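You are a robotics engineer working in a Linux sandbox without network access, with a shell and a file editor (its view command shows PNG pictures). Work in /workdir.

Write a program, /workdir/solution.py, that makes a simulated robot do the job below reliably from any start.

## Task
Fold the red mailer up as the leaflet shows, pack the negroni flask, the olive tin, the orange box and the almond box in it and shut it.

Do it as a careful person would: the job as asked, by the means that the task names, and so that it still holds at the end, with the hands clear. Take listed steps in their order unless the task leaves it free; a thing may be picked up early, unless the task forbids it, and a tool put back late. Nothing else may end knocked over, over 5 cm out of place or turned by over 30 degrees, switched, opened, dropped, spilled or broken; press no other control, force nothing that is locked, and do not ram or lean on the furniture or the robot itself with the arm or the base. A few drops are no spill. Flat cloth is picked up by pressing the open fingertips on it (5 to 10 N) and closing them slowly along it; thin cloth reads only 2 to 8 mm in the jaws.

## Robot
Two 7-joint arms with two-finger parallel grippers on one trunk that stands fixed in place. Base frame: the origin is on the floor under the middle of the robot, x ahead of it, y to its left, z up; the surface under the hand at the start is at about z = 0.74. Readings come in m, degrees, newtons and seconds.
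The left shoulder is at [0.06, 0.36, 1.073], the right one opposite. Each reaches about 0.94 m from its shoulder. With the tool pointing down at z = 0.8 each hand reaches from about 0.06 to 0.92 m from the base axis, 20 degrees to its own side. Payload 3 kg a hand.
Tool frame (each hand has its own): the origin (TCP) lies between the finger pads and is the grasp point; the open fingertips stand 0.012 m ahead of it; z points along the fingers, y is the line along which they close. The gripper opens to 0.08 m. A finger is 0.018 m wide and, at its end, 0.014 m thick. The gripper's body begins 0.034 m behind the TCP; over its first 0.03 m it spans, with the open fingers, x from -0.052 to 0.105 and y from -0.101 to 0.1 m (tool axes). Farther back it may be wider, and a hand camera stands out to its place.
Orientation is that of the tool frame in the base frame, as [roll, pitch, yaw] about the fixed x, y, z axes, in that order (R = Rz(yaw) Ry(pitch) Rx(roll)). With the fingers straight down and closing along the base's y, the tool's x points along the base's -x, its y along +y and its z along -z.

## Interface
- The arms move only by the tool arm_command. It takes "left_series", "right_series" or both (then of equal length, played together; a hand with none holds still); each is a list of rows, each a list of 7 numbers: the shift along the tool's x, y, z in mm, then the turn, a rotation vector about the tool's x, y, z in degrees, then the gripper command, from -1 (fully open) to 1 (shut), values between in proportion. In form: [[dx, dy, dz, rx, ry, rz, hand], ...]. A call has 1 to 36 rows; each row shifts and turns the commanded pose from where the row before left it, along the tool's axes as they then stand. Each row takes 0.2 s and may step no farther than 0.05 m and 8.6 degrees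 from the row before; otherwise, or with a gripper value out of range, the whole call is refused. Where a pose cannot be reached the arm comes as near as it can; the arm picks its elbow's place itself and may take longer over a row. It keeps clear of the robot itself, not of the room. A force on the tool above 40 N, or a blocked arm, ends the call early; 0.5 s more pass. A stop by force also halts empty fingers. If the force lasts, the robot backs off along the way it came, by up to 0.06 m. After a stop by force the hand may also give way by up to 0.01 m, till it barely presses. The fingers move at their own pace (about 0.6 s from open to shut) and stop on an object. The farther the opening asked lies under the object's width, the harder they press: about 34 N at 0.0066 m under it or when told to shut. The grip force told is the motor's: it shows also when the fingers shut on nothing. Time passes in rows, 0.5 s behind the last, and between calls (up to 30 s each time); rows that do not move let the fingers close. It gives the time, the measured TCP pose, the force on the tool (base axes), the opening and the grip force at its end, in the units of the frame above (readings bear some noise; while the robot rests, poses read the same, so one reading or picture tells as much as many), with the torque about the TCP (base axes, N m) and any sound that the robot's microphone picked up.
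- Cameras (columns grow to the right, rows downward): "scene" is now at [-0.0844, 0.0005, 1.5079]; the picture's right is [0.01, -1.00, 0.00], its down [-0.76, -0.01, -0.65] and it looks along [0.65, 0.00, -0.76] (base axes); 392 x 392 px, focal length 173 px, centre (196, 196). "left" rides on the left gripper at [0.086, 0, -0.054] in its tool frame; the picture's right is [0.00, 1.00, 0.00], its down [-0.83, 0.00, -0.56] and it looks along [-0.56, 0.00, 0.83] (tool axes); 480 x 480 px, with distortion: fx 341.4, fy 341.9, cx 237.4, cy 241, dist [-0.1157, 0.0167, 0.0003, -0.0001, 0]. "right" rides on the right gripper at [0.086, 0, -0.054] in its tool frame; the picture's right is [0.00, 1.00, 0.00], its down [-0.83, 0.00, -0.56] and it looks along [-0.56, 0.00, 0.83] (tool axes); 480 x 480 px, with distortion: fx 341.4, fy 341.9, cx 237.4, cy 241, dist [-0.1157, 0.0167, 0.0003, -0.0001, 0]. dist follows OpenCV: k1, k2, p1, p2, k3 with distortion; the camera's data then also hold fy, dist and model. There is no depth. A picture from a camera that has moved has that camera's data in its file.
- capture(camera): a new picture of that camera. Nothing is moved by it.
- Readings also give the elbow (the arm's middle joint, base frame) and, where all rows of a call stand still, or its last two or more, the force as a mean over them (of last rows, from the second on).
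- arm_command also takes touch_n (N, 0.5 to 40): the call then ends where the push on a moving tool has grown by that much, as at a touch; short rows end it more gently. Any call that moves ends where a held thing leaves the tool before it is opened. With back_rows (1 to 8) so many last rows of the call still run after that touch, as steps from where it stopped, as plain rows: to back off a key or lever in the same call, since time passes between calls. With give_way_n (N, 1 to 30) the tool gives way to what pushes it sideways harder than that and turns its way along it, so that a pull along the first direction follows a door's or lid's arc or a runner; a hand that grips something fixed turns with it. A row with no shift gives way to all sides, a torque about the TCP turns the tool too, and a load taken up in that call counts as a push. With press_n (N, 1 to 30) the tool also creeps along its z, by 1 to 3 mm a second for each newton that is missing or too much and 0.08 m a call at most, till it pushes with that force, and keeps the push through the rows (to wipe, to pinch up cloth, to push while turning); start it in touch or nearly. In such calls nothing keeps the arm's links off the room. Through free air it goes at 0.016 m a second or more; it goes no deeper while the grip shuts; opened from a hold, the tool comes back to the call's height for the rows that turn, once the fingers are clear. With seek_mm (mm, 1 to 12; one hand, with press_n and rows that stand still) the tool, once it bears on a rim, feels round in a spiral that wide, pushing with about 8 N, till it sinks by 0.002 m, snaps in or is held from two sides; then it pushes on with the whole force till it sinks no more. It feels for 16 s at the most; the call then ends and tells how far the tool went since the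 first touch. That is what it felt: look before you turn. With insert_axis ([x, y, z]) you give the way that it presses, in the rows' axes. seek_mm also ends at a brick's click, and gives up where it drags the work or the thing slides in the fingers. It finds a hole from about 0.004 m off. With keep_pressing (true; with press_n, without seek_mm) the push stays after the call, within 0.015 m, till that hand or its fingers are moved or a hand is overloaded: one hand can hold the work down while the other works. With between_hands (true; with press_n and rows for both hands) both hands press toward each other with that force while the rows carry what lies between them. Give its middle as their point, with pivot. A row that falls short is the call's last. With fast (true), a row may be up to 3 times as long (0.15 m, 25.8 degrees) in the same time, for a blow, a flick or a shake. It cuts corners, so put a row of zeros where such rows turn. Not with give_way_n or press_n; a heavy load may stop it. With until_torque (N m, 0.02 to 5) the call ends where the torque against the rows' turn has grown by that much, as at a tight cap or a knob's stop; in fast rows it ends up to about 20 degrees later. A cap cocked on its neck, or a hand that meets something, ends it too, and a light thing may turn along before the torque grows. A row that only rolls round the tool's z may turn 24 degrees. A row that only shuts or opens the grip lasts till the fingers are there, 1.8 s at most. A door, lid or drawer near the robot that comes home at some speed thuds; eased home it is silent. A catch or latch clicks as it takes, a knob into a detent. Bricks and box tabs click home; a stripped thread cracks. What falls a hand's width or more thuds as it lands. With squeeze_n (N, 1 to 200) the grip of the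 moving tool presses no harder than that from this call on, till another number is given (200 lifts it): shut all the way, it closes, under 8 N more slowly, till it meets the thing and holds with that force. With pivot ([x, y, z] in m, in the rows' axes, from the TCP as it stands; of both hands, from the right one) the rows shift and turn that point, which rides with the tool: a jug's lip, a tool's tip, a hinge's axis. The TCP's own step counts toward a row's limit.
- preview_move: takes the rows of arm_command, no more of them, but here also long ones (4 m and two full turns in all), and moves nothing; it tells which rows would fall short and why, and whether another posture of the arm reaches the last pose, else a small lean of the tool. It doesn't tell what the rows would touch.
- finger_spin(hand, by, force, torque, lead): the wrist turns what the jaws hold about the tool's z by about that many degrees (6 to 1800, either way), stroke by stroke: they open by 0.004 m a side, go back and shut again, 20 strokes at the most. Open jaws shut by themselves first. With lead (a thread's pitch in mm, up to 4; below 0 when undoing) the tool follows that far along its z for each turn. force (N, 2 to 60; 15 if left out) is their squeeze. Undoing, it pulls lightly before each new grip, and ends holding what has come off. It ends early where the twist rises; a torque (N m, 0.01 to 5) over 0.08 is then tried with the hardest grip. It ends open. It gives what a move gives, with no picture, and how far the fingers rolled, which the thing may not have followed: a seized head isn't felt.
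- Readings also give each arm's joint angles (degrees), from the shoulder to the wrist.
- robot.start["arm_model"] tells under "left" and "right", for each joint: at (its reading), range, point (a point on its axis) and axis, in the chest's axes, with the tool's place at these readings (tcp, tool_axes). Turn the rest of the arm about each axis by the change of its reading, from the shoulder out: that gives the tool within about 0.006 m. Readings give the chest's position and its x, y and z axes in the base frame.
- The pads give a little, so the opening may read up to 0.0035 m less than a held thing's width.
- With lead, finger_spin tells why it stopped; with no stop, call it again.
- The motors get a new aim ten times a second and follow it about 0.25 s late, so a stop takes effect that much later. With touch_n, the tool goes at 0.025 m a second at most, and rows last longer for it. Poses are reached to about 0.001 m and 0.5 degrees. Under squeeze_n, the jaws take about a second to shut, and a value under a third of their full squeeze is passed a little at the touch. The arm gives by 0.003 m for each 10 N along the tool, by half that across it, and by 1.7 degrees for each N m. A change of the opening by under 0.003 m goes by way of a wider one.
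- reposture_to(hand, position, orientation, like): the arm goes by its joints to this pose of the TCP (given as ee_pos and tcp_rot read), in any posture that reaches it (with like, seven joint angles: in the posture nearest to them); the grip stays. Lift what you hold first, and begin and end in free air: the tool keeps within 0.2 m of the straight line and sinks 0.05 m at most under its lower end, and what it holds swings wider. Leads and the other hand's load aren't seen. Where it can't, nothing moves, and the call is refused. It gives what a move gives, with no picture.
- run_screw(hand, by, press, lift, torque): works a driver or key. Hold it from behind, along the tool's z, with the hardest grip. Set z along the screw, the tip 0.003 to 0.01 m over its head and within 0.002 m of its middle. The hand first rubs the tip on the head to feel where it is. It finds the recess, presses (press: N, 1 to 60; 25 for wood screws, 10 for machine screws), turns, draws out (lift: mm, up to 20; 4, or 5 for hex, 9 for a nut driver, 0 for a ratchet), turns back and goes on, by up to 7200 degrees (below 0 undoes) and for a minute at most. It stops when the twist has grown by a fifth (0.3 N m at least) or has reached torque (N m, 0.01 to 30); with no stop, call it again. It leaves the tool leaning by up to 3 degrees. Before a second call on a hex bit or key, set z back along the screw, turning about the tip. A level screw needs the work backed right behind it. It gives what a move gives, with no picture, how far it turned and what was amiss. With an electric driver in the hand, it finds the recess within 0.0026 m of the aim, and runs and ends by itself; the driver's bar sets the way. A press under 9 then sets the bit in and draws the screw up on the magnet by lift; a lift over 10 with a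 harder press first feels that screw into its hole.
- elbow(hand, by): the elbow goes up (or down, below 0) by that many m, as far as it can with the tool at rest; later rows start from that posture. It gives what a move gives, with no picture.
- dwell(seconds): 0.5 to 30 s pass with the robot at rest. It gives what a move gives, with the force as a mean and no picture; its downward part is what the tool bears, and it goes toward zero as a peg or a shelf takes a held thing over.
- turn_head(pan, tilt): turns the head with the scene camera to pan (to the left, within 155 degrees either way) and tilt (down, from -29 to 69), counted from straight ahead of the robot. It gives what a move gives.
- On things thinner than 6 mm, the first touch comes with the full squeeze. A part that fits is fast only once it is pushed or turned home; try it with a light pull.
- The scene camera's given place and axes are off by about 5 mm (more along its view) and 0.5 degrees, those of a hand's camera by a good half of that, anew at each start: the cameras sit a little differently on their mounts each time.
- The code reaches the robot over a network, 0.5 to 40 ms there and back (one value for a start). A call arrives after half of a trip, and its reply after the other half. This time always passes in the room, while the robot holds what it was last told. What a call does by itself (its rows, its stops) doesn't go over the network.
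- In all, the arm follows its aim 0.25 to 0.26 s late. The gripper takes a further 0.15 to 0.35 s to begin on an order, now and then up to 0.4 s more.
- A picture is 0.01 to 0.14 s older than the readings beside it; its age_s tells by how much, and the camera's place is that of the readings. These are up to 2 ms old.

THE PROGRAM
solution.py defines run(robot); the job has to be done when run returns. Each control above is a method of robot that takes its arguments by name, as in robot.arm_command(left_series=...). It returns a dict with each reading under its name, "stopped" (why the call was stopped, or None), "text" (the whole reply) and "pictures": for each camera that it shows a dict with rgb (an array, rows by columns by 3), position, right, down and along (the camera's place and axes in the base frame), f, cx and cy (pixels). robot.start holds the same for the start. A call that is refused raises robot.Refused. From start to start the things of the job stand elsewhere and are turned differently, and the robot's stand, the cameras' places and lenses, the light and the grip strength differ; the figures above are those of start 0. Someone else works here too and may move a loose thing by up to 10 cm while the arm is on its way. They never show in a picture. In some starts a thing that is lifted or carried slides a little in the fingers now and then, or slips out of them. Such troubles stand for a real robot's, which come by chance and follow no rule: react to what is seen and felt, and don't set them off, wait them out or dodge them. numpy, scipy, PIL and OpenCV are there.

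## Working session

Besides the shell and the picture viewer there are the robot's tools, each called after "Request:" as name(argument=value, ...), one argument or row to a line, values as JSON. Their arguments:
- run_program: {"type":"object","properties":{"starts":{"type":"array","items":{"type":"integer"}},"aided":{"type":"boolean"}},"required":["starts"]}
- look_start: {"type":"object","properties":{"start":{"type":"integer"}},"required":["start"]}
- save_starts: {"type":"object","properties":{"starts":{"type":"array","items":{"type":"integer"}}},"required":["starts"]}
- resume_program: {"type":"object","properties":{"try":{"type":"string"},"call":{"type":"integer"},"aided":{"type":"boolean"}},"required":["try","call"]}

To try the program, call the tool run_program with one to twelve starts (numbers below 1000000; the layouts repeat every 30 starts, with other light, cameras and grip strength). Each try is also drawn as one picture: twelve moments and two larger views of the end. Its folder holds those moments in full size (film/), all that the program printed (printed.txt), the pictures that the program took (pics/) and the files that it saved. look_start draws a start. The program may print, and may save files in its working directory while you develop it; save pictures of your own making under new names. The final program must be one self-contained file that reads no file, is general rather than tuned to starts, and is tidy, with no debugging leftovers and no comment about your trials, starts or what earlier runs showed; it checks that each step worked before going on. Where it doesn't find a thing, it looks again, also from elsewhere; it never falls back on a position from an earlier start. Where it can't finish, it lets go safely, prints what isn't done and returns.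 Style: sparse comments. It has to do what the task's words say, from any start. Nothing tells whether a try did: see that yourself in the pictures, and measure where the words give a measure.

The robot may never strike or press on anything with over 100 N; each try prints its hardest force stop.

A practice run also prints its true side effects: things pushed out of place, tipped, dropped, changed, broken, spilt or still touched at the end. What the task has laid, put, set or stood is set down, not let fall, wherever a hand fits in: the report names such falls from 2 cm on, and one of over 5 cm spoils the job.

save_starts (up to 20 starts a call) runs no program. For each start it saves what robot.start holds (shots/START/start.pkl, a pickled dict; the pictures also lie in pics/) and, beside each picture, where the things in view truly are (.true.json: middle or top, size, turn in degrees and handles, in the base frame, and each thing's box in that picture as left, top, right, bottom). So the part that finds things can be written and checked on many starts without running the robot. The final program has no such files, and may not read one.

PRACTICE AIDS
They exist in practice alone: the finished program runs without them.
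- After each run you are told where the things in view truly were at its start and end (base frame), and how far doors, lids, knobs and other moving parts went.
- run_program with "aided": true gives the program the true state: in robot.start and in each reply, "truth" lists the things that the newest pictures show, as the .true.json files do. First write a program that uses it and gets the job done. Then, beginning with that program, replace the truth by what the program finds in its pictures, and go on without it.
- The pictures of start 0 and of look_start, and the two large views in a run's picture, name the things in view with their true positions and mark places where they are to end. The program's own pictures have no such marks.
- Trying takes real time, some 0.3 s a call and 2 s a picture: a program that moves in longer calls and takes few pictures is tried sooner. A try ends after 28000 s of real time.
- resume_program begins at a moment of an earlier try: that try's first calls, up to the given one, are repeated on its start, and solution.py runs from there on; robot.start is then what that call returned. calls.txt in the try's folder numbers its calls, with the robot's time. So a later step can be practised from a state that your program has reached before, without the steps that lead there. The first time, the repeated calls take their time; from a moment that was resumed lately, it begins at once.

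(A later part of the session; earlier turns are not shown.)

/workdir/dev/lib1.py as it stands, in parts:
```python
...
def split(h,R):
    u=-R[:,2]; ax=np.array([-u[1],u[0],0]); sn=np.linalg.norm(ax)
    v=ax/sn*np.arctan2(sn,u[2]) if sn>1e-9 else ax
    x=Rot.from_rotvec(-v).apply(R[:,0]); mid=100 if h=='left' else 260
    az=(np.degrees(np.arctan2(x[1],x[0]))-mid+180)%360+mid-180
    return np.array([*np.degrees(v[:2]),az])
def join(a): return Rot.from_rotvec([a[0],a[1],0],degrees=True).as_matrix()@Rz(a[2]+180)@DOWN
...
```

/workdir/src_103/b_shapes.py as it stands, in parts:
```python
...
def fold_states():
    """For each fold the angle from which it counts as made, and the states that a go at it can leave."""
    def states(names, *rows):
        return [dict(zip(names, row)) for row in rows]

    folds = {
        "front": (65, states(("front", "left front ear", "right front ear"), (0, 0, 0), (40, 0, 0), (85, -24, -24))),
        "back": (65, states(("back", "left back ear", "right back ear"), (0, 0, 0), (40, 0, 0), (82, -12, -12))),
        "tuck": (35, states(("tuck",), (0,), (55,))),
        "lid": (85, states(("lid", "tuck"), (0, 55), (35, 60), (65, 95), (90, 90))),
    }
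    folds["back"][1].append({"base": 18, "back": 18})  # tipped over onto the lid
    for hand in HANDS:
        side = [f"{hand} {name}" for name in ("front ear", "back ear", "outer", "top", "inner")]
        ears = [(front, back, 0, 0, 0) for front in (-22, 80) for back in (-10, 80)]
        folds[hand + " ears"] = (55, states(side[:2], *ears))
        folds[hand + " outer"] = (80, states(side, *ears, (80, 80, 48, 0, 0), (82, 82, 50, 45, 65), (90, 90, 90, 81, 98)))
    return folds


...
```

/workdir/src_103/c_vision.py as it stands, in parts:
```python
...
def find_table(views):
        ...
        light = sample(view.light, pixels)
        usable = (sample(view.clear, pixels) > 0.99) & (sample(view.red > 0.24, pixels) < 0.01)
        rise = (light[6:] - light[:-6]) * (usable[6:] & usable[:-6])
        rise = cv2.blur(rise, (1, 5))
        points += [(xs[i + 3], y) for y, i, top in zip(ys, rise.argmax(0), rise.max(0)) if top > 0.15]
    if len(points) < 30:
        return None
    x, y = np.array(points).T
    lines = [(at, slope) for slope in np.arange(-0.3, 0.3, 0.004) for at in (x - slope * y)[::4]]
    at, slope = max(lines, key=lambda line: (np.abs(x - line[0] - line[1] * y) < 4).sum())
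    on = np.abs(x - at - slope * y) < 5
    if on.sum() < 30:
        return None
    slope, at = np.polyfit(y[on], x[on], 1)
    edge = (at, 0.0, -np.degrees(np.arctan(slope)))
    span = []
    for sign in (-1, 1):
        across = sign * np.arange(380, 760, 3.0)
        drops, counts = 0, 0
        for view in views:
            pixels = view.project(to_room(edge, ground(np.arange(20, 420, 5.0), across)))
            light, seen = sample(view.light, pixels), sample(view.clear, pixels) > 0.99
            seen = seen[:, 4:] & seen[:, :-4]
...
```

View /workdir/dev/v.png

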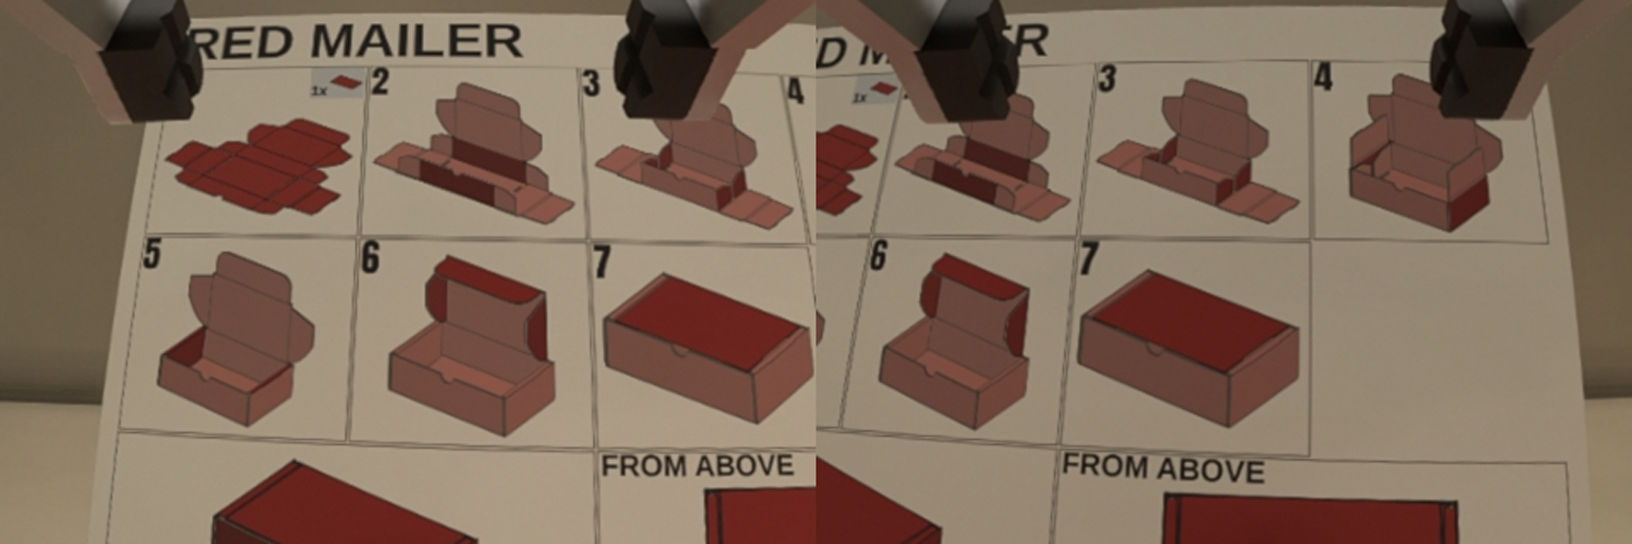

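```bash
cd /workdir; python3 - <<'E'
p='src/b_shapes.py'; s=open(p).read()
s=s.replace("""        folds[hand + " outer"] = (80, states(side, *ears, (80, 80, 48, 0, 0), (82, 82, 50, 45, 65), (90, 90, 90, 81, 98)))
""","""        walls = [(80, 80, 48, 0, 0), (82, 82, 50, 45, 65), (90, 90, 90, 81, 98)]
        folds[hand + " outer"] = (80, states(side, *ears, *walls))
""")
open(p,'w').write(s)
p='src/c_vision.py'; s=open(p).read()
s=s.replace("""    lines = [(at, slope) for slope in np.arange(-0.3, 0.3, 0.004) for at in (x - slope * y)[::4]]
    at, slope = max(""","""    lines = [(near, slope) for slope in np.arange(-0.3, 0.3, 0.004) for near in (x - slope * y)[::4]]
    near, slope = max(""")
s=s.replace("on = np.abs(x - at - slope * y) < 5","on = np.abs(x - near - slope * y) < 5")
s=s.replace("""    slope, at = np.polyfit(y[on], x[on], 1)
    edge = (at, 0.0""","""    slope, near = np.polyfit(y[on], x[on], 1)
    edge = (near, 0.0""")
open(p,'w').write(s)
E
dev/b final; python3 - <<'E'
import ast,re,collections
s=open('/workdir/solution.py').read(); t=ast.parse(s)
defs=[n.name for n in ast.walk(t) if isinstance(n,(ast.FunctionDef,ast.ClassDef))]+[x.id for n in t.body if isinstance(n,ast.Assign) for x in n.targets if isinstance(x,ast.Name)]
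print('unused',[d for d in defs if len(re.findall(r'\b'+d+r'\b',s))<2])
for f in ast.walk(t):
    if isinstance(f,ast.FunctionDef):
        st={n.id for n in ast.walk(f) if isinstance(n,ast.Name) and isinstance(n.ctx,ast.Store)}|{a.arg for a in f.args.args}
        ld={n.id for n in ast.walk(f) if isinstance(n,ast.Name) and isinstance(n.ctx,ast.Load)}
        u=st-ld-{'_','self'}
        if u: print(f.name,u)
print(len(s.splitlines()), max(map(len,s.splitlines())), re.findall(r'\n{4,}',s), [l for l in s.splitlines() if l!=l.rstrip()])
print('\n'.join(l.strip() for l in s.splitlines() if '#' in l and '----' not in l))
E
```

```text
unused ['run']
1512 118 [] []
MIDDLE = np.array([0.0, 55.0, 0.0])  # of the flat blank
# length, width, height
folds["back"][1].append({"base": 18, "back": 18})  # tipped over onto the lid
# yellow and pink, as they look inside the mailer
# Closing bridges the card's tan cut edges.
# m is 1 on the mailer's right side and -1 on its left.
# x, y, z, azimuth and lean of the left hand; the right one mirrors it
# A lid that only looks shut from above is pressed again.
# The holding hand makes way for the lid's wing.
# The other hand sets the back wall upright, so that the inner wall clears its ear.
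# The jaws stay narrow at first, lest the lid lag and the flap's edge get in between them.
```

Request:
run_program(
  starts=[210,211,212,213,214,215,216,217,218,219],
)

```text
start 210: the program ran to its end; ended at 730 s after 412 calls; force stops 0; side effects: none; picture: runs/104_start210/film.png
truly, at the start (base frame, m): red mailer middle [0.696, -0.077, 0.741], turned 114.0 degrees; negroni flask middle [0.589, 0.377, 0.749], turned -108.0 degrees; red mailer inside top [0.692, -0.078, 0.743], turned 114.0 degrees; olive tin middle [0.703, 0.253, 0.749], turned 22.0 degrees; orange box middle [0.607, -0.485, 0.749], turned 102.0 degrees; almond box middle [0.62, -0.364, 0.75], turned 73.0 degrees; red mailer right inner wall middle [0.617, 0.099, 0.741], turned to 0.0 degrees (shut 90.0, open 0.0); red mailer right wall top middle [0.63, 0.07, 0.741], turned to 0.0 degrees (shut 90.0, open 0.0); red mailer right outer wall middle [0.644, 0.04, 0.741], turned to -0.0 degrees (shut 90.0, open 0.0); red mailer left lid wing middle [0.579, -0.248, 0.741], turned to 0.0 degrees (shut 90.0, open 0.0); red mailer tuck flap middle [0.46, -0.183, 0.741], turned to -0.0 degrees (shut 90.0, open 0.0); red mailer right back ear middle [0.567, -0.002, 0.741], turned to 0.0 degrees (shut 90.0, open 0.0); red mailer right front ear middle [0.726, 0.069, 0.741], turned to -0.0 degrees (shut 90.0, open 0.0); red mailer lid middle [0.536, -0.149, 0.741], turned to -0.0 degrees (shut 90.0, open 0.0); red mailer left back ear middle [0.666, -0.223, 0.741], turned to 0.0 degrees (shut 90.0, open 0.0); red mailer right lid wing middle [0.49, -0.05, 0.741], turned to 0.0 degrees (shut 90.0, open 0.0)
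truly, at the end (base frame, m): red mailer middle [0.592, -0.006, 0.741], turned -91.0 degrees; red mailer left wall top middle [0.593, 0.09, 0.801], turned to 81.7 degrees (shut 90.0, open 0.0); red mailer left front ear middle [0.559, 0.09, 0.771], turned to 89.5 degrees (shut 90.0, open 0.0); red mailer left lid wing middle [0.594, 0.08, 0.776], turned to 93.3 degrees (shut 90.0, open 0.0); red mailer left outer wall middle [0.593, 0.093, 0.771], turned to 89.6 degrees (shut 90.0, open 0.0); red mailer left inner wall middle [0.593, 0.086, 0.772], turned to 97.6 degrees (shut 90.0, open 0.0); red mailer right wall top middle [0.59, -0.101, 0.801], turned to 80.7 degrees (shut 90.0, open 0.0); red mailer right outer wall middle [0.59, -0.104, 0.771], turned to 89.6 degrees (shut 90.0, open 0.0); red mailer lid middle [0.593, -0.006, 0.798], turned to 92.0 degrees (shut 90.0, open 0.0); red mailer right inner wall middle [0.59, -0.097, 0.773], turned to 98.5 degrees (shut 90.0, open 0.0); red mailer front wall middle [0.532, -0.005, 0.771], turned to 87.9 degrees (shut 90.0, open 0.0); red mailer tuck flap middle [0.536, -0.005, 0.77], turned to 87.5 degrees (shut 90.0, open 0.0); red mailer back wall middle [0.651, -0.006, 0.771], turned to 90.3 degrees (shut 90.0, open 0.0)
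truly, parts that move: red mailer right inner wall turns from 90 (shut) to 0 (open) degrees: 0 at the start, 0 to 111 on the way, 98.5 at the end; red mailer right wall top turns from 90 (shut) to 0 (open) degrees: 0 at the start, 0 to 97.9 on the way, 80.7 at the end; red mailer right outer wall turns from 90 (shut) to 0 (open) degrees: -0 at the start, -0.5 to 90.4 on the way, 89.6 at the end; red mailer left lid wing turns from 90 (shut) to 0 (open) degrees: 0 at the start, -0.9 to 172 on the way, 93.3 at the end; red mailer tuck flap turns from 90 (shut) to 0 (open) degrees: -0 at the start, -0 to 117.3 on the way, 87.5 at the end; red mailer right back ear turns from 90 (shut) to 0 (open) degrees: 0 at the start, -32 to 142.3 on the way, 89.5 at the end; red mailer right front ear turns from 90 (shut) to 0 (open) degrees: -0 at the start, -60.1 to 151.5 on the way, 89.5 at the end; red mailer lid turns from 90 (shut) to 0 (open) degrees: -0 at the start, -3.8 to 92 on the way, 92 at the end
The mailer is folded, packed and shut.

start 211: the program ran to its end; ended at 754 s after 425 calls; force stops 2, the hardest at 40 N; side effects: none; picture: runs/104_start211/film.png
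truly, at the start (base frame, m): red mailer middle [0.524, 0.119, 0.741], turned -124.0 degrees; negroni flask middle [0.482, 0.385, 0.749], turned 120.0 degrees; red mailer inside top [0.527, 0.117, 0.743], turned -124.0 degrees; olive tin middle [0.627, 0.371, 0.749], turned 56.0 degrees; orange box middle [0.628, -0.357, 0.749], turned -168.0 degrees; almond box middle [0.502, -0.233, 0.75], turned 27.0 degrees; red mailer right lid wing middle [0.61, -0.069, 0.741], turned to 0.0 degrees (shut 90.0, open 0.0); red mailer right back ear middle [0.529, -0.03, 0.741], turned to 0.0 degrees (shut 90.0, open 0.0); red mailer left front ear middle [0.518, 0.268, 0.741], turned to -0.0 degrees (shut 90.0, open 0.0); red mailer front wall middle [0.45, 0.168, 0.741], turned to 0.0 degrees (shut 90.0, open 0.0); red mailer left outer wall middle [0.595, 0.226, 0.741], turned to -0.0 degrees (shut 90.0, open 0.0); red mailer right inner wall middle [0.416, -0.041, 0.741], turned to 0.0 degrees (shut 90.0, open 0.0); red mailer right wall top middle [0.434, -0.014, 0.741], turned to 0.0 degrees (shut 90.0, open 0.0); red mailer left wall top middle [0.613, 0.253, 0.741], turned to 0.0 degrees (shut 90.0, open 0.0); red mailer right outer wall middle [0.452, 0.013, 0.741], turned to -0.0 degrees (shut 90.0, open 0.0); red mailer left inner wall middle [0.631, 0.28, 0.741], turned to 0.0 degrees (shut 90.0, open 0.0)
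truly, at the end (base frame, m): red mailer middle [0.577, -0.006, 0.741], turned -92.0 degrees; red mailer left wall top middle [0.58, 0.089, 0.801], turned to 82.2 degrees (shut 90.0, open 0.0); red mailer left lid wing middle [0.582, 0.08, 0.776], turned to 93.6 degrees (shut 90.0, open 0.0); red mailer left outer wall middle [0.58, 0.093, 0.771], turned to 89.6 degrees (shut 90.0, open 0.0); red mailer left inner wall middle [0.58, 0.085, 0.772], turned to 97.0 degrees (shut 90.0, open 0.0); red mailer right wall top middle [0.573, -0.101, 0.801], turned to 80.8 degrees (shut 90.0, open 0.0); red mailer right outer wall middle [0.573, -0.104, 0.771], turned to 89.6 degrees (shut 90.0, open 0.0); red mailer lid middle [0.579, -0.006, 0.798], turned to 93.1 degrees (shut 90.0, open 0.0); red mailer right inner wall middle [0.573, -0.097, 0.773], turned to 98.5 degrees (shut 90.0, open 0.0); red mailer front wall middle [0.517, -0.004, 0.771], turned to 88.4 degrees (shut 90.0, open 0.0); red mailer tuck flap middle [0.521, -0.004, 0.77], turned to 86.2 degrees (shut 90.0, open 0.0); red mailer back wall middle [0.636, -0.008, 0.771], turned to 89.2 degrees (shut 90.0, open 0.0); leaflet middle [0.894, -0.004, 0.873], turned -95.0 degrees
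truly, parts that move: red mailer right lid wing turns from 90 (shut) to 0 (open) degrees: 0 at the start, 0 to 172 on the way, 93.9 at the end; red mailer right back ear turns from 90 (shut) to 0 (open) degrees: 0 at the start, -31.2 to 141.3 on the way, 89.5 at the end; red mailer left front ear turns from 90 (shut) to 0 (open) degrees: -0 at the start, -60.3 to 150.7 on the way, 89.5 at the end; red mailer front wall turns from 90 (shut) to 0 (open) degrees: 0 at the start, 0 to 155.6 on the way, 88.4 at the end; red mailer left outer wall turns from 90 (shut) to 0 (open) degrees: -0 at the start, -1.8 to 90.4 on the way, 89.6 at the end; red mailer right inner wall turns from 90 (shut) to 0 (open) degrees: 0 at the start, 0 to 109.6 on the way, 98.5 at the end; red mailer right wall top turns from 90 (shut) to 0 (open) degrees: 0 at the start, 0 to 97.9 on the way, 80.8 at the end; red mailer left wall top turns from 90 (shut) to 0 (open) degrees: 0 at the start, -0.3 to 98.8 on the way, 82.2 at the end
Sliding was cut short: stopped in row 18 (left hand): the force on the tool passed its limit at 40 N (the readings are from after the stop); the commanded pose is now the measured one
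Trouble: stopped in row 8 (right hand): the force on the tool passed its limit at 40 N (the readings are from after the stop); the commanded pose is now the measured one
The mailer is folded, packed and shut.

start 212: the program ran to its end; ended at 736 s after 421 calls; force stops 1, the hardest at 40 N; side effects: none; picture: runs/104_start212/film.png
truly, at the start (base frame, m): red mailer middle [0.454, -0.107, 0.741], turned -91.0 degrees; negroni flask middle [0.492, 0.258, 0.749], turned -28.0 degrees; red mailer inside top [0.458, -0.107, 0.743], turned -91.0 degrees; olive tin middle [0.633, 0.197, 0.749], turned 147.0 degrees; orange box middle [0.477, -0.438, 0.749], turned -59.0 degrees; almond box middle [0.674, -0.434, 0.75], turned 10.0 degrees; red mailer left back ear middle [0.544, 0.012, 0.741], turned to 0.0 degrees (shut 90.0, open 0.0); red mailer left wall top middle [0.458, 0.054, 0.741], turned to 0.0 degrees (shut 90.0, open 0.0); red mailer left inner wall middle [0.459, 0.086, 0.741], turned to 0.0 degrees (shut 90.0, open 0.0); red mailer left outer wall middle [0.457, 0.021, 0.741], turned to -0.0 degrees (shut 90.0, open 0.0); red mailer left lid wing middle [0.633, -0.002, 0.741], turned to 0.0 degrees (shut 90.0, open 0.0); red mailer back wall middle [0.543, -0.109, 0.741], turned to -0.0 degrees (shut 90.0, open 0.0); red mailer left front ear middle [0.37, 0.016, 0.741], turned to -0.0 degrees (shut 90.0, open 0.0); red mailer lid middle [0.63, -0.111, 0.741], turned to -0.0 degrees (shut 90.0, open 0.0); red mailer right inner wall middle [0.45, -0.3, 0.741], turned to 0.0 degrees (shut 90.0, open 0.0); red mailer right wall top middle [0.451, -0.268, 0.741], turned to 0.0 degrees (shut 90.0, open 0.0)
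truly, at the end (base frame, m): red mailer middle [0.576, -0.011, 0.741], turned -91.0 degrees; red mailer left wall top middle [0.578, 0.085, 0.801], turned to 81.4 degrees (shut 90.0, open 0.0); red mailer left lid wing middle [0.579, 0.075, 0.776], turned to 92.6 degrees (shut 90.0, open 0.0); red mailer left outer wall middle [0.578, 0.088, 0.771], turned to 89.6 degrees (shut 90.0, open 0.0); red mailer left inner wall middle [0.578, 0.081, 0.773], turned to 97.8 degrees (shut 90.0, open 0.0); red mailer right wall top middle [0.575, -0.106, 0.801], turned to 80.8 degrees (shut 90.0, open 0.0); red mailer right outer wall middle [0.575, -0.109, 0.771], turned to 89.6 degrees (shut 90.0, open 0.0); red mailer lid middle [0.577, -0.011, 0.798], turned to 91.8 degrees (shut 90.0, open 0.0); red mailer front wall middle [0.517, -0.01, 0.771], turned to 89.1 degrees (shut 90.0, open 0.0); red mailer tuck flap middle [0.52, -0.01, 0.77], turned to 87.7 degrees (shut 90.0, open 0.0); red mailer back wall middle [0.635, -0.012, 0.771], turned to 90.6 degrees (shut 90.0, open 0.0); leaflet middle [0.906, -0.024, 0.873], turned -88.0 degrees
truly, parts that move: red mailer left back ear turns from 90 (shut) to 0 (open) degrees: 0 at the start, -32.1 to 151.2 on the way, 89.5 at the end; red mailer left wall top turns from 90 (shut) to 0 (open) degrees: 0 at the start, -0.1 to 98.3 on the way, 81.4 at the end; red mailer left inner wall turns from 90 (shut) to 0 (open) degrees: 0 at the start, 0 to 101.5 on the way, 97.8 at the end; red mailer left outer wall turns from 90 (shut) to 0 (open) degrees: -0 at the start, -1.2 to 90.4 on the way, 89.6 at the end; red mailer left lid wing turns from 90 (shut) to 0 (open) degrees: 0 at the start, -4.8 to 172 on the way, 92.6 at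 the end; red mailer back wall turns from 90 (shut) to 0 (open) degrees: -0 at the start, -0.2 to 150.2 on the way, 90.6 at the end; red mailer left front ear turns from 90 (shut) to 0 (open) degrees: -0 at the start, -55.7 to 146.9 on the way, 89.5 at the end; red mailer lid turns from 90 (shut) to 0 (open) degrees: -0 at the start, -3.7 to 91.8 on the way, 91.8 at the end
Sliding was cut short: stopped in row 32 (left hand): the force on the tool passed its limit at 40 N (the readings are from after the stop); the commanded pose is now the measured one
The mailer is folded, packed and shut.

start 213: the program ran to its end; ended at 779 s after 441 calls; force stops 1, the hardest at 40 N; side effects: none; picture: runs/104_start213/film.png
truly, at the start (base frame, m): red mailer middle [0.534, -0.081, 0.741], turned -38.0 degrees; negroni flask middle [0.605, 0.351, 0.749], turned -92.0 degrees; red mailer inside top [0.537, -0.078, 0.743], turned -38.0 degrees; olive tin middle [0.516, 0.182, 0.749], turned 35.0 degrees; orange box middle [0.685, -0.347, 0.749], turned 180.0 degrees; almond box middle [0.45, -0.316, 0.75], turned 88.0 degrees; red mailer tuck flap middle [0.693, 0.123, 0.741], turned to -0.0 degrees (shut 90.0, open 0.0); red mailer left lid wing middle [0.557, 0.125, 0.741], turned to 0.0 degrees (shut 90.0, open 0.0); red mailer lid middle [0.642, 0.057, 0.741], turned to -0.0 degrees (shut 90.0, open 0.0); red mailer right front ear middle [0.576, -0.224, 0.741], turned to -0.0 degrees (shut 90.0, open 0.0); red mailer back wall middle [0.589, -0.011, 0.741], turned to -0.0 degrees (shut 90.0, open 0.0); red mailer left back ear middle [0.492, 0.062, 0.741], turned to 0.0 degrees (shut 90.0, open 0.0); red mailer right lid wing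 middle [0.728, -0.009, 0.741], turned to 0.0 degrees (shut 90.0, open 0.0); red mailer right inner wall middle [0.686, -0.2, 0.741], turned to 0.0 degrees (shut 90.0, open 0.0); red mailer right wall top middle [0.661, -0.18, 0.741], turned to 0.0 degrees (shut 90.0, open 0.0); red mailer right outer wall middle [0.635, -0.16, 0.741], turned to -0.0 degrees (shut 90.0, open 0.0)
truly, at the end (base frame, m): red mailer left wall top middle [0.603, 0.085, 0.801], turned to 81.7 degrees (shut 90.0, open 0.0); red mailer left lid wing middle [0.604, 0.076, 0.776], turned to 92.8 degrees (shut 90.0, open 0.0); red mailer left outer wall middle [0.603, 0.089, 0.771], turned to 89.6 degrees (shut 90.0, open 0.0); red mailer left inner wall middle [0.603, 0.082, 0.772], turned to 97.5 degrees (shut 90.0, open 0.0); red mailer right wall top middle [0.598, -0.105, 0.801], turned to 81.0 degrees (shut 90.0, open 0.0); red mailer right outer wall middle [0.598, -0.108, 0.771], turned to 89.6 degrees (shut 90.0, open 0.0); red mailer lid middle [0.601, -0.01, 0.798], turned to 91.9 degrees (shut 90.0, open 0.0); red mailer front wall middle [0.541, -0.008, 0.771], turned to 88.5 degrees (shut 90.0, open 0.0); red mailer right inner wall middle [0.598, -0.101, 0.773], turned to 98.2 degrees (shut 90.0, open 0.0); red mailer tuck flap middle [0.544, -0.008, 0.77], turned to 87.6 degrees (shut 90.0, open 0.0); red mailer back wall middle [0.659, -0.011, 0.771], turned to 90.4 degrees (shut 90.0, open 0.0)
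truly, parts that move: red mailer tuck flap turns from 90 (shut) to 0 (open) degrees: -0 at the start, -0 to 114.3 on the way, 87.6 at the end; red mailer left lid wing turns from 90 (shut) to 0 (open) degrees: 0 at the start, -8 to 172 on the way, 92.8 at the end; red mailer lid turns from 90 (shut) to 0 (open) degrees: -0 at the start, -4.6 to 91.9 on the way, 91.9 at the end; red mailer right front ear turns from 90 (shut) to 0 (open) degrees: -0 at the start, -60.2 to 144.9 on the way, 89.5 at the end; red mailer back wall turns from 90 (shut) to 0 (open) degrees: -0 at the start, -0.2 to 149.9 on the way, 90.4 at the end; red mailer left back ear turns from 90 (shut) to 0 (open) degrees: 0 at the start, -31.4 to 153 on the way, 89.5 at the end; red mailer right lid wing turns from 90 (shut) to 0 (open) degrees: 0 at the start, 0 to 172 on the way, 93 at the end; red mailer right inner wall turns from 90 (shut) to 0 (open) degrees: 0 at the start, 0 to 110.1 on the way, 98.2 at the end
Sliding was cut short: stopped in row 14 (left hand): the force on the tool passed its limit at 40 N (the readings are from after the stop); the commanded pose is now the measured one
The mailer is folded, packed and shut.

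start 214: the program ran to its end; ended at 712 s after 394 calls; force stops 0; side effects: none; picture: runs/104_start214/film.png
truly, at the start (base frame, m): red mailer middle [0.663, 0.06, 0.741], turned 74.0 degrees; negroni flask middle [0.753, 0.317, 0.749], turned 24.0 degrees; red mailer inside top [0.659, 0.061, 0.743], turned 74.0 degrees; olive tin middle [0.753, 0.451, 0.749], turned -129.0 degrees; orange box middle [0.559, -0.325, 0.749], turned 124.0 degrees; almond box middle [0.688, -0.201, 0.75], turned -81.0 degrees; red mailer right lid wing middle [0.523, 0.213, 0.741], turned to 0.0 degrees (shut 90.0, open 0.0); red mailer left inner wall middle [0.61, -0.125, 0.741], turned to 0.0 degrees (shut 90.0, open 0.0); red mailer right back ear middle [0.612, 0.201, 0.741], turned to 0.0 degrees (shut 90.0, open 0.0); red mailer left wall top middle [0.619, -0.094, 0.741], turned to 0.0 degrees (shut 90.0, open 0.0); red mailer left outer wall middle [0.628, -0.063, 0.741], turned to -0.0 degrees (shut 90.0, open 0.0); red mailer left back ear middle [0.546, -0.032, 0.741], turned to 0.0 degrees (shut 90.0, open 0.0); red mailer tuck flap middle [0.414, 0.131, 0.741], turned to -0.0 degrees (shut 90.0, open 0.0); red mailer lid middle [0.494, 0.108, 0.741], turned to -0.0 degrees (shut 90.0, open 0.0); red mailer left front ear middle [0.714, -0.08, 0.741], turned to -0.0 degrees (shut 90.0, open 0.0); red mailer right inner wall middle [0.716, 0.246, 0.741], turned to 0.0 degrees (shut 90.0, open 0.0)
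truly, at the end (base frame, m): red mailer left wall top middle [0.593, 0.087, 0.801], turned to 81.2 degrees (shut 90.0, open 0.0); red mailer left lid wing middle [0.595, 0.077, 0.776], turned to 93.1 degrees (shut 90.0, open 0.0); red mailer left outer wall middle [0.593, 0.09, 0.771], turned to 89.6 degrees (shut 90.0, open 0.0); red mailer left inner wall middle [0.593, 0.083, 0.773], turned to 98.0 degrees (shut 90.0, open 0.0); red mailer right wall top middle [0.595, -0.104, 0.801], turned to 80.9 degrees (shut 90.0, open 0.0); red mailer right outer wall middle [0.595, -0.107, 0.771], turned to 89.6 degrees (shut 90.0, open 0.0); red mailer lid middle [0.596, -0.008, 0.798], turned to 92.3 degrees (shut 90.0, open 0.0); red mailer right inner wall middle [0.595, -0.1, 0.773], turned to 98.3 degrees (shut 90.0, open 0.0); red mailer front wall middle [0.535, -0.009, 0.771], turned to 88.5 degrees (shut 90.0, open 0.0); red mailer tuck flap middle [0.539, -0.009, 0.77], turned to 87.1 degrees (shut 90.0, open 0.0); red mailer right lid wing middle [0.596, -0.094, 0.776], turned to 93.3 degrees (shut 90.0, open 0.0); red mailer back wall middle [0.653, -0.008, 0.771], turned to 90.0 degrees (shut 90.0, open 0.0)
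truly, parts that move: red mailer right lid wing turns from 90 (shut) to 0 (open) degrees: 0 at the start, 0 to 172 on the way, 93.3 at the end; red mailer left inner wall turns from 90 (shut) to 0 (open) degrees: 0 at the start, 0 to 103.7 on the way, 98 at the end; red mailer right back ear turns from 90 (shut) to 0 (open) degrees: 0 at the start, -31.6 to 141.6 on the way, 89.5 at the end; red mailer left wall top turns from 90 (shut) to 0 (open) degrees: 0 at the start, 0 to 98.1 on the way, 81.2 at the end; red mailer left outer wall turns from 90 (shut) to 0 (open) degrees: -0 at the start, -2 to 90.4 on the way, 89.6 at the end; red mailer left back ear turns from 90 (shut) to 0 (open) degrees: 0 at the start, -31.6 to 146.6 on the way, 89.5 at the end; red mailer tuck flap turns from 90 (shut) to 0 (open) degrees: -0 at the start, -0 to 116.9 on the way, 87.1 at the end; red mailer lid turns from 90 (shut) to 0 (open) degrees: -0 at the start, -4 to 92.3 on the way, 92.3 at the end
The mailer is folded, packed and shut.

start 215: the program ran to its end; ended at 690 s after 385 calls; force stops 0; side effects: none; picture: runs/104_start215/film.png
truly, at the start (base frame, m): red mailer middle [0.53, -0.036, 0.741], turned 153.0 degrees; negroni flask middle [0.469, 0.287, 0.749], turned 148.0 degrees; red mailer inside top [0.528, -0.039, 0.743], turned 153.0 degrees; olive tin middle [0.678, 0.28, 0.749], turned 39.0 degrees; orange box middle [0.753, -0.289, 0.749], turned 155.0 degrees; almond box middle [0.47, -0.42, 0.75], turned 77.0 degrees; red mailer left lid wing middle [0.546, -0.243, 0.741], turned to 0.0 degrees (shut 90.0, open 0.0); red mailer left back ear middle [0.598, -0.169, 0.741], turned to 0.0 degrees (shut 90.0, open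 0.0); red mailer lid middle [0.45, -0.192, 0.741], turned to -0.0 degrees (shut 90.0, open 0.0); red mailer tuck flap middle [0.412, -0.266, 0.741], turned to -0.0 degrees (shut 90.0, open 0.0); red mailer left wall top middle [0.673, -0.109, 0.741], turned to 0.0 degrees (shut 90.0, open 0.0); red mailer left inner wall middle [0.702, -0.124, 0.741], turned to 0.0 degrees (shut 90.0, open 0.0); red mailer left outer wall middle [0.644, -0.094, 0.741], turned to -0.0 degrees (shut 90.0, open 0.0); red mailer back wall middle [0.49, -0.115, 0.741], turned to -0.0 degrees (shut 90.0, open 0.0); red mailer front wall middle [0.57, 0.043, 0.741], turned to 0.0 degrees (shut 90.0, open 0.0); red mailer right front ear middle [0.462, 0.097, 0.741], turned to -0.0 degrees (shut 90.0, open 0.0)
truly, at the end (base frame, m): red mailer middle [0.594, -0.01, 0.741], turned -91.0 degrees; red mailer left wall top middle [0.595, 0.085, 0.801], turned to 81.1 degrees (shut 90.0, open 0.0); red mailer left lid wing middle [0.596, 0.076, 0.776], turned to 92.6 degrees (shut 90.0, open 0.0); red mailer left outer wall middle [0.596, 0.089, 0.771], turned to 89.6 degrees (shut 90.0, open 0.0); red mailer left inner wall middle [0.595, 0.082, 0.773], turned to 98.2 degrees (shut 90.0, open 0.0); red mailer right wall top middle [0.592, -0.105, 0.801], turned to 82.1 degrees (shut 90.0, open 0.0); red mailer lid middle [0.595, -0.01, 0.798], turned to 92.0 degrees (shut 90.0, open 0.0); red mailer right outer wall middle [0.592, -0.108, 0.771], turned to 89.6 degrees (shut 90.0, open 0.0); red mailer front wall middle [0.534, -0.009, 0.771], turned to 89.0 degrees (shut 90.0, open 0.0); red mailer tuck flap middle [0.538, -0.009, 0.77], turned to 87.4 degrees (shut 90.0, open 0.0); red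 mailer right inner wall middle [0.592, -0.101, 0.772], turned to 97.1 degrees (shut 90.0, open 0.0); red mailer back wall middle [0.653, -0.011, 0.771], turned to 90.3 degrees (shut 90.0, open 0.0); leaflet middle [0.942, -0.057, 0.873], turned -86.0 degrees
truly, parts that move: red mailer left lid wing turns from 90 (shut) to 0 (open) degrees: 0 at the start, -1.1 to 172 on the way, 92.6 at the end; red mailer left back ear turns from 90 (shut) to 0 (open) degrees: 0 at the start, -33.5 to 149.3 on the way, 89.5 at the end; red mailer lid turns from 90 (shut) to 0 (open) degrees: -0 at the start, -3.6 to 92.1 on the way, 92 at the end; red mailer tuck flap turns from 90 (shut) to 0 (open) degrees: -0 at the start, -0 to 114.8 on the way, 87.4 at the end; red mailer left wall top turns from 90 (shut) to 0 (open) degrees: 0 at the start, -0.1 to 97.8 on the way, 81.1 at the end; red mailer left inner wall turns from 90 (shut) to 0 (open) degrees: 0 at the start, 0 to 108.9 on the way, 98.2 at the end; red mailer left outer wall turns from 90 (shut) to 0 (open) degrees: -0 at the start, -1.5 to 90.4 on the way, 89.6 at the end; red mailer back wall turns from 90 (shut) to 0 (open) degrees: -0 at the start, -0.2 to 150.5 on the way, 90.3 at the end
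The mailer is folded, packed and shut.

start 216: the program ran to its end; ended at 711 s after 411 calls; force stops 0; side effects: none; picture: runs/104_start216/film.png
truly, at the start (base frame, m): red mailer middle [0.598, -0.064, 0.741], turned -114.0 degrees; negroni flask middle [0.692, 0.31, 0.749], turned 144.0 degrees; red mailer inside top [0.602, -0.066, 0.743], turned -114.0 degrees; olive tin middle [0.812, 0.279, 0.749], turned -68.0 degrees; orange box middle [0.808, -0.352, 0.749], turned 170.0 degrees; almond box middle [0.588, -0.369, 0.75], turned 154.0 degrees; red mailer right inner wall middle [0.519, -0.24, 0.741], turned to 0.0 degrees (shut 90.0, open 0.0); red mailer right wall top middle [0.532, -0.211, 0.741], turned to 0.0 degrees (shut 90.0, open 0.0); red mailer right outer wall middle [0.546, -0.181, 0.741], turned to -0.0 degrees (shut 90.0, open 0.0); red mailer right front ear middle [0.469, -0.139, 0.741], turned to -0.0 degrees (shut 90.0, open 0.0); red mailer right back ear middle [0.628, -0.21, 0.741], turned to 0.0 degrees (shut 90.0, open 0.0); red mailer front wall middle [0.518, -0.028, 0.741], turned to 0.0 degrees (shut 90.0, open 0.0); red mailer right lid wing middle [0.715, -0.235, 0.741], turned to 0.0 degrees (shut 90.0, open 0.0); red mailer back wall middle [0.679, -0.1, 0.741], turned to -0.0 degrees (shut 90.0, open 0.0); red mailer left front ear middle [0.568, 0.082, 0.741], turned to -0.0 degrees (shut 90.0, open 0.0); red mailer left inner wall middle [0.677, 0.112, 0.741], turned to 0.0 degrees (shut 90.0, open 0.0)
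truly, at the end (base frame, m): red mailer middle [0.596, -0.007, 0.741], turned -93.0 degrees; red mailer left wall top middle [0.601, 0.088, 0.801], turned to 81.3 degrees (shut 90.0, open 0.0); red mailer left lid wing middle [0.603, 0.078, 0.776], turned to 93.5 degrees (shut 90.0, open 0.0); red mailer left outer wall middle [0.601, 0.091, 0.771], turned to 89.6 degrees (shut 90.0, open 0.0); red mailer left inner wall middle [0.601, 0.084, 0.773], turned to 97.9 degrees (shut 90.0, open 0.0); red mailer right wall top middle [0.592, -0.102, 0.801], turned to 80.7 degrees (shut 90.0, open 0.0); red mailer right outer wall middle [0.592, -0.106, 0.771], turned to 89.6 degrees (shut 90.0, open 0.0); red mailer lid middle [0.599, -0.007, 0.798], turned to 93.5 degrees (shut 90.0, open 0.0); red mailer right inner wall middle [0.592, -0.099, 0.773], turned to 98.5 degrees (shut 90.0, open 0.0); red mailer front wall middle [0.537, -0.005, 0.771], turned to 89.3 degrees (shut 90.0, open 0.0); red mailer tuck flap middle [0.541, -0.005, 0.77], turned to 85.8 degrees (shut 90.0, open 0.0); red mailer back wall middle [0.656, -0.01, 0.771], turned to 88.8 degrees (shut 90.0, open 0.0)
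truly, parts that move: red mailer right inner wall turns from 90 (shut) to 0 (open) degrees: 0 at the start, 0 to 105.9 on the way, 98.5 at the end; red mailer right wall top turns from 90 (shut) to 0 (open) degrees: 0 at the start, 0 to 96.5 on the way, 80.7 at the end; red mailer right outer wall turns from 90 (shut) to 0 (open) degrees: -0 at the start, -0.8 to 90.6 on the way, 89.6 at the end; red mailer right front ear turns from 90 (shut) to 0 (open) degrees: -0 at the start, -60.2 to 149.2 on the way, 89.5 at the end; red mailer right back ear turns from 90 (shut) to 0 (open) degrees: 0 at the start, -31.8 to 140.3 on the way, 89.5 at the end; red mailer front wall turns from 90 (shut) to 0 (open) degrees: 0 at the start, 0 to 155.7 on the way, 89.3 at the end; red mailer right lid wing turns from 90 (shut) to 0 (open) degrees: 0 at the start, 0 to 172 on the way, 93.2 at the end; red mailer back wall turns from 90 (shut) to 0 (open) degrees: -0 at the start, -0.2 to 150.1 on the way, 88.8 at the end
The mailer is folded, packed and shut.

start 217: the program ran to its end; ended at 752 s after 425 calls; force stops 0; side effects: none; picture: runs/104_start217/film.png
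truly, at the start (base frame, m): red mailer middle [0.668, -0.166, 0.741], turned -3.0 degrees; negroni flask middle [0.498, 0.148, 0.749], turned 34.0 degrees; red mailer inside top [0.668, -0.162, 0.743], turned -3.0 degrees; olive tin middle [0.628, 0.185, 0.749], turned 133.0 degrees; orange box middle [0.712, -0.486, 0.749], turned 122.0 degrees; almond box middle [0.626, -0.362, 0.75], turned 29.0 degrees; red mailer left lid wing middle [0.568, 0.016, 0.741], turned to 0.0 degrees (shut 90.0, open 0.0); red mailer left front ear middle [0.543, -0.247, 0.741], turned to -0.0 degrees (shut 90.0, open 0.0); red mailer left inner wall middle [0.475, -0.156, 0.741], turned to 0.0 degrees (shut 90.0, open 0.0); red mailer left back ear middle [0.552, -0.073, 0.741], turned to 0.0 degrees (shut 90.0, open 0.0); red mailer left wall top middle [0.507, -0.158, 0.741], turned to 0.0 degrees (shut 90.0, open 0.0); red mailer left outer wall middle [0.54, -0.159, 0.741], turned to -0.0 degrees (shut 90.0, open 0.0); red mailer tuck flap middle [0.681, 0.093, 0.741], turned to -0.0 degrees (shut 90.0, open 0.0); red mailer lid middle [0.677, 0.01, 0.741], turned to -0.0 degrees (shut 90.0, open 0.0); red mailer back wall middle [0.673, -0.077, 0.741], turned to -0.0 degrees (shut 90.0, open 0.0); red mailer front wall middle [0.664, -0.254, 0.741], turned to 0.0 degrees (shut 90.0, open 0.0)
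truly, at the end (base frame, m): red mailer middle [0.591, -0.006, 0.741], turned -93.0 degrees; red mailer left wall top middle [0.596, 0.089, 0.801], turned to 81.8 degrees (shut 90.0, open 0.0); red mailer left front ear middle [0.561, 0.091, 0.771], turned to 89.5 degrees (shut 90.0, open 0.0); red mailer left lid wing middle [0.597, 0.08, 0.776], turned to 93.1 degrees (shut 90.0, open 0.0); red mailer left outer wall middle [0.596, 0.092, 0.771], turned to 89.6 degrees (shut 90.0, open 0.0); red mailer left inner wall middle [0.596, 0.085, 0.772], turned to 97.4 degrees (shut 90.0, open 0.0); red mailer right wall top middle [0.587, -0.101, 0.801], turned to 81.0 degrees (shut 90.0, open 0.0); red mailer right outer wall middle [0.587, -0.105, 0.771], turned to 89.6 degrees (shut 90.0, open 0.0); red mailer lid middle [0.593, -0.006, 0.798], turned to 92.6 degrees (shut 90.0, open 0.0); red mailer front wall middle [0.531, -0.003, 0.771], turned to 86.5 degrees (shut 90.0, open 0.0); red mailer right inner wall middle [0.587, -0.097, 0.773], turned to 98.2 degrees (shut 90.0, open 0.0); red mailer tuck flap middle [0.536, -0.004, 0.77], turned to 86.7 degrees (shut 90.0, open 0.0); red mailer back wall middle [0.65, -0.009, 0.771], turned to 89.7 degrees (shut 90.0, open 0.0)
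truly, parts that move: red mailer left lid wing turns from 90 (shut) to 0 (open) degrees: 0 at the start, -1.6 to 172 on the way, 93.1 at the end; red mailer left front ear turns from 90 (shut) to 0 (open) degrees: -0 at the start, -56.3 to 146.4 on the way, 89.5 at the end; red mailer left inner wall turns from 90 (shut) to 0 (open) degrees: 0 at the start, 0 to 111 on the way, 97.4 at the end; red mailer left back ear turns from 90 (shut) to 0 (open) degrees: 0 at the start, -31.9 to 151.2 on the way, 89.5 at the end; red mailer left wall top turns from 90 (shut) to 0 (open) degrees: 0 at the start, 0 to 98.8 on the way, 81.8 at the end; red mailer left outer wall turns from 90 (shut) to 0 (open) degrees: -0 at the start, -1.7 to 90.4 on the way, 89.6 at the end; red mailer tuck flap turns from 90 (shut) to 0 (open) degrees: -0 at the start, -0 to 113.7 on the way, 86.7 at the end; red mailer lid turns from 90 (shut) to 0 (open) degrees: -0 at the start, -4.7 to 92.6 on the way, 92.6 at the end
The mailer is folded, packed and shut.

start 218: the program ran to its end; ended at 726 s after 402 calls; force stops 0; side effects: none; picture: runs/104_start218/film.png
truly, at the start (base frame, m): red mailer middle [0.597, -0.049, 0.741], turned -116.0 degrees; negroni flask middle [0.632, 0.28, 0.749], turned 123.0 degrees; red mailer inside top [0.6, -0.051, 0.743], turned -116.0 degrees; olive tin middle [0.889, 0.238, 0.749], turned -144.0 degrees; orange box middle [0.804, -0.325, 0.749], turned 145.0 degrees; almond box middle [0.596, -0.473, 0.75], turned 112.0 degrees; red mailer right inner wall middle [0.511, -0.222, 0.741], turned to 0.0 degrees (shut 90.0, open 0.0); red mailer right wall top middle [0.525, -0.193, 0.741], turned to 0.0 degrees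 (shut 90.0, open 0.0); red mailer left front ear middle [0.573, 0.098, 0.741], turned to -0.0 degrees (shut 90.0, open 0.0); red mailer right outer wall middle [0.54, -0.164, 0.741], turned to -0.0 degrees (shut 90.0, open 0.0); red mailer right back ear middle [0.621, -0.196, 0.741], turned to 0.0 degrees (shut 90.0, open 0.0); red mailer right lid wing middle [0.706, -0.225, 0.741], turned to 0.0 degrees (shut 90.0, open 0.0); red mailer right front ear middle [0.465, -0.119, 0.741], turned to -0.0 degrees (shut 90.0, open 0.0); red mailer left wall top middle [0.669, 0.095, 0.741], turned to 0.0 degrees (shut 90.0, open 0.0); red mailer left inner wall middle [0.683, 0.124, 0.741], turned to 0.0 degrees (shut 90.0, open 0.0); red mailer left outer wall middle [0.654, 0.065, 0.741], turned to -0.0 degrees (shut 90.0, open 0.0)
truly, at the end (base frame, m): red mailer middle [0.596, -0.008, 0.741], turned -92.0 degrees; red mailer left wall top middle [0.599, 0.087, 0.801], turned to 81.8 degrees (shut 90.0, open 0.0); red mailer left lid wing middle [0.602, 0.078, 0.776], turned to 93.3 degrees (shut 90.0, open 0.0); red mailer left outer wall middle [0.599, 0.09, 0.771], turned to 89.6 degrees (shut 90.0, open 0.0); red mailer left inner wall middle [0.599, 0.083, 0.772], turned to 97.4 degrees (shut 90.0, open 0.0); red mailer right wall top middle [0.593, -0.103, 0.801], turned to 80.7 degrees (shut 90.0, open 0.0); red mailer right outer wall middle [0.593, -0.106, 0.771], turned to 89.6 degrees (shut 90.0, open 0.0); red mailer lid middle [0.599, -0.008, 0.798], turned to 93.5 degrees (shut 90.0, open 0.0); red mailer front wall middle [0.537, -0.006, 0.771], turned to 89.2 degrees (shut 90.0, open 0.0); red mailer tuck flap middle [0.541, -0.006, 0.77], turned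 to 85.8 degrees (shut 90.0, open 0.0); red mailer back wall middle [0.656, -0.01, 0.771], turned to 88.8 degrees (shut 90.0, open 0.0)
truly, parts that move: red mailer right inner wall turns from 90 (shut) to 0 (open) degrees: 0 at the start, 0 to 110.3 on the way, 98.5 at the end; red mailer right wall top turns from 90 (shut) to 0 (open) degrees: 0 at the start, 0 to 97.2 on the way, 80.7 at the end; red mailer left front ear turns from 90 (shut) to 0 (open) degrees: -0 at the start, -60.3 to 147 on the way, 89.5 at the end; red mailer right outer wall turns from 90 (shut) to 0 (open) degrees: -0 at the start, -0.7 to 90.6 on the way, 89.6 at the end; red mailer right back ear turns from 90 (shut) to 0 (open) degrees: 0 at the start, -30.6 to 144.6 on the way, 89.5 at the end; red mailer right lid wing turns from 90 (shut) to 0 (open) degrees: 0 at the start, -1 to 172 on the way, 93 at the end; red mailer right front ear turns from 90 (shut) to 0 (open) degrees: -0 at the start, -60.3 to 150 on the way, 89.5 at the end; red mailer left wall top turns from 90 (shut) to 0 (open) degrees: 0 at the start, 0 to 98.9 on the way, 81.8 at the end
The mailer is folded, packed and shut.

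start 219: the program ran to its end; ended at 702 s after 392 calls; force stops 0; side effects: none; picture: runs/104_start219/film.png
truly, at the start (base frame, m): red mailer middle [0.558, -0.069, 0.741], turned -113.0 degrees; negroni flask middle [0.62, 0.362, 0.749], turned 163.0 degrees; red mailer inside top [0.562, -0.07, 0.743], turned -113.0 degrees; olive tin middle [0.677, 0.205, 0.749], turned 125.0 degrees; orange box middle [0.712, -0.36, 0.749], turned -31.0 degrees; almond box middle [0.505, -0.383, 0.75], turned 136.0 degrees; red mailer right inner wall middle [0.482, -0.246, 0.741], turned to 0.0 degrees (shut 90.0, open 0.0); red mailer right wall top middle [0.494, -0.217, 0.741], turned to 0.0 degrees (shut 90.0, open 0.0); red mailer right outer wall middle [0.507, -0.186, 0.741], turned to -0.0 degrees (shut 90.0, open 0.0); red mailer right front ear middle [0.43, -0.145, 0.741], turned to -0.0 degrees (shut 90.0, open 0.0); red mailer left front ear middle [0.526, 0.077, 0.741], turned to -0.0 degrees (shut 90.0, open 0.0); red mailer right back ear middle [0.59, -0.215, 0.741], turned to 0.0 degrees (shut 90.0, open 0.0); red mailer left wall top middle [0.622, 0.079, 0.741], turned to 0.0 degrees (shut 90.0, open 0.0); red mailer left outer wall middle [0.609, 0.049, 0.741], turned to -0.0 degrees (shut 90.0, open 0.0); red mailer left inner wall middle [0.635, 0.108, 0.741], turned to 0.0 degrees (shut 90.0, open 0.0); red mailer front wall middle [0.477, -0.034, 0.741], turned to 0.0 degrees (shut 90.0, open 0.0)
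truly, at the end (base frame, m): red mailer middle [0.593, -0.007, 0.741], turned -91.0 degrees; red mailer left wall top middle [0.594, 0.088, 0.801], turned to 81.4 degrees (shut 90.0, open 0.0); red mailer left lid wing middle [0.595, 0.079, 0.776], turned to 92.8 degrees (shut 90.0, open 0.0); red mailer left outer wall middle [0.594, 0.091, 0.771], turned to 89.6 degrees (shut 90.0, open 0.0); red mailer left inner wall middle [0.594, 0.084, 0.773], turned to 97.8 degrees (shut 90.0, open 0.0); red mailer right wall top middle [0.592, -0.102, 0.801], turned to 80.4 degrees (shut 90.0, open 0.0); red mailer right outer wall middle [0.592, -0.106, 0.771], turned to 89.6 degrees (shut 90.0, open 0.0); red mailer lid middle [0.595, -0.007, 0.798], turned to 92.2 degrees (shut 90.0, open 0.0); red mailer right inner wall middle [0.592, -0.098, 0.773], turned to 98.8 degrees (shut 90.0, open 0.0); red mailer front wall middle [0.534, -0.006, 0.771], turned to 89.5 degrees (shut 90.0, open 0.0); red mailer tuck flap middle [0.537, -0.006, 0.77], turned to 87.3 degrees (shut 90.0, open 0.0); red mailer back wall middle [0.652, -0.008, 0.771], turned to 90.1 degrees (shut 90.0, open 0.0); leaflet middle [0.943, -0.047, 0.873], turned -86.0 degrees
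truly, parts that move: red mailer right inner wall turns from 90 (shut) to 0 (open) degrees: 0 at the start, 0 to 110.2 on the way, 98.8 at the end; red mailer right wall top turns from 90 (shut) to 0 (open) degrees: 0 at the start, 0 to 89.1 on the way, 80.4 at the end; red mailer right outer wall turns from 90 (shut) to 0 (open) degrees: -0 at the start, -0.5 to 90.4 on the way, 89.6 at the end; red mailer right front ear turns from 90 (shut) to 0 (open) degrees: -0 at the start, -60.2 to 150.4 on the way, 89.5 at the end; red mailer left front ear turns from 90 (shut) to 0 (open) degrees: -0 at the start, -60.2 to 147.7 on the way, 89.5 at the end; red mailer right back ear turns from 90 (shut) to 0 (open) degrees: 0 at the start, -32.6 to 144.2 on the way, 89.5 at the end; red mailer left wall top turns from 90 (shut) to 0 (open) degrees: 0 at the start, -0.1 to 98.3 on the way, 81.4 at the end; red mailer left outer wall turns from 90 (shut) to 0 (open) degrees: -0 at the start, -1.9 to 90.4 on the way, 89.6 at the end
The mailer is folded, packed and shut.
```

```bash
cd /workdir; cp solution.py /workdir/dev/final_104.py; rm -rf src_104; cp -r src src_104; cat src/[a-e]_*.py | cmp - solution.py && echo same; ls runs/104_start211; head -5 runs/104_start211/calls.txt | cut -c1-300; ls runs/104_start211/pics/*.png | tail -22 | xargs -n1 basename | tr '\n' ' '; grep -n -i "stop" runs/104_start21[123]/calls.txt | cut -c1-260 | head -30
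```

```text
same
calls.txt
film
film.png
pics
printed.txt
solution.py
1 1.9 s arm_command
2 1.9 s capture
3 1.9 s capture
4 3.4 s arm_command
5 3.4 s capture
318_left.png 319_right.png 324_left.png 338_left.png 342_right.png 348_right.png 351_right.png 365_right.png 369_left.png 382_left.png 387_right.png 400_right.png 403_left.png 404_right.png 414_left.png 415_right.png 431_left.png 432_right.png 448_left.png 449_right.png 476_left.png 477_right.png 
```

```bash
cd /workdir; cat > dev/ends.py <<'E'
import cv2,glob,sys,numpy as np
rows=[]
for d in sorted(glob.glob(f'runs/{sys.argv[1]}_*')):
    fs=sorted(glob.glob(d+'/pics/*.png'))
    a=cv2.imread(fs[-11]); b=cv2.imread(fs[-2]); c=cv2.imread(fs[-1])
    t=np.vstack([cv2.resize(x,(300,300),interpolation=cv2.INTER_AREA)[:230] for x in (a,b)])
    t=np.uint8(255*(t/255.)**0.7)
    cv2.putText(t,d.split('start')[1],(5,18),0,0.6,(0,255,255),2); rows.append(t)
n=5 if len(rows)%5==0 else 6
while len(rows)%n: rows.append(rows[0]*0)
cv2.imwrite('dev/v.png',np.vstack([np.hstack(rows[i:i+n]) for i in range(0,len(rows),n)]))
E
python3 dev/ends.py 104
```

```text
(no output)
```

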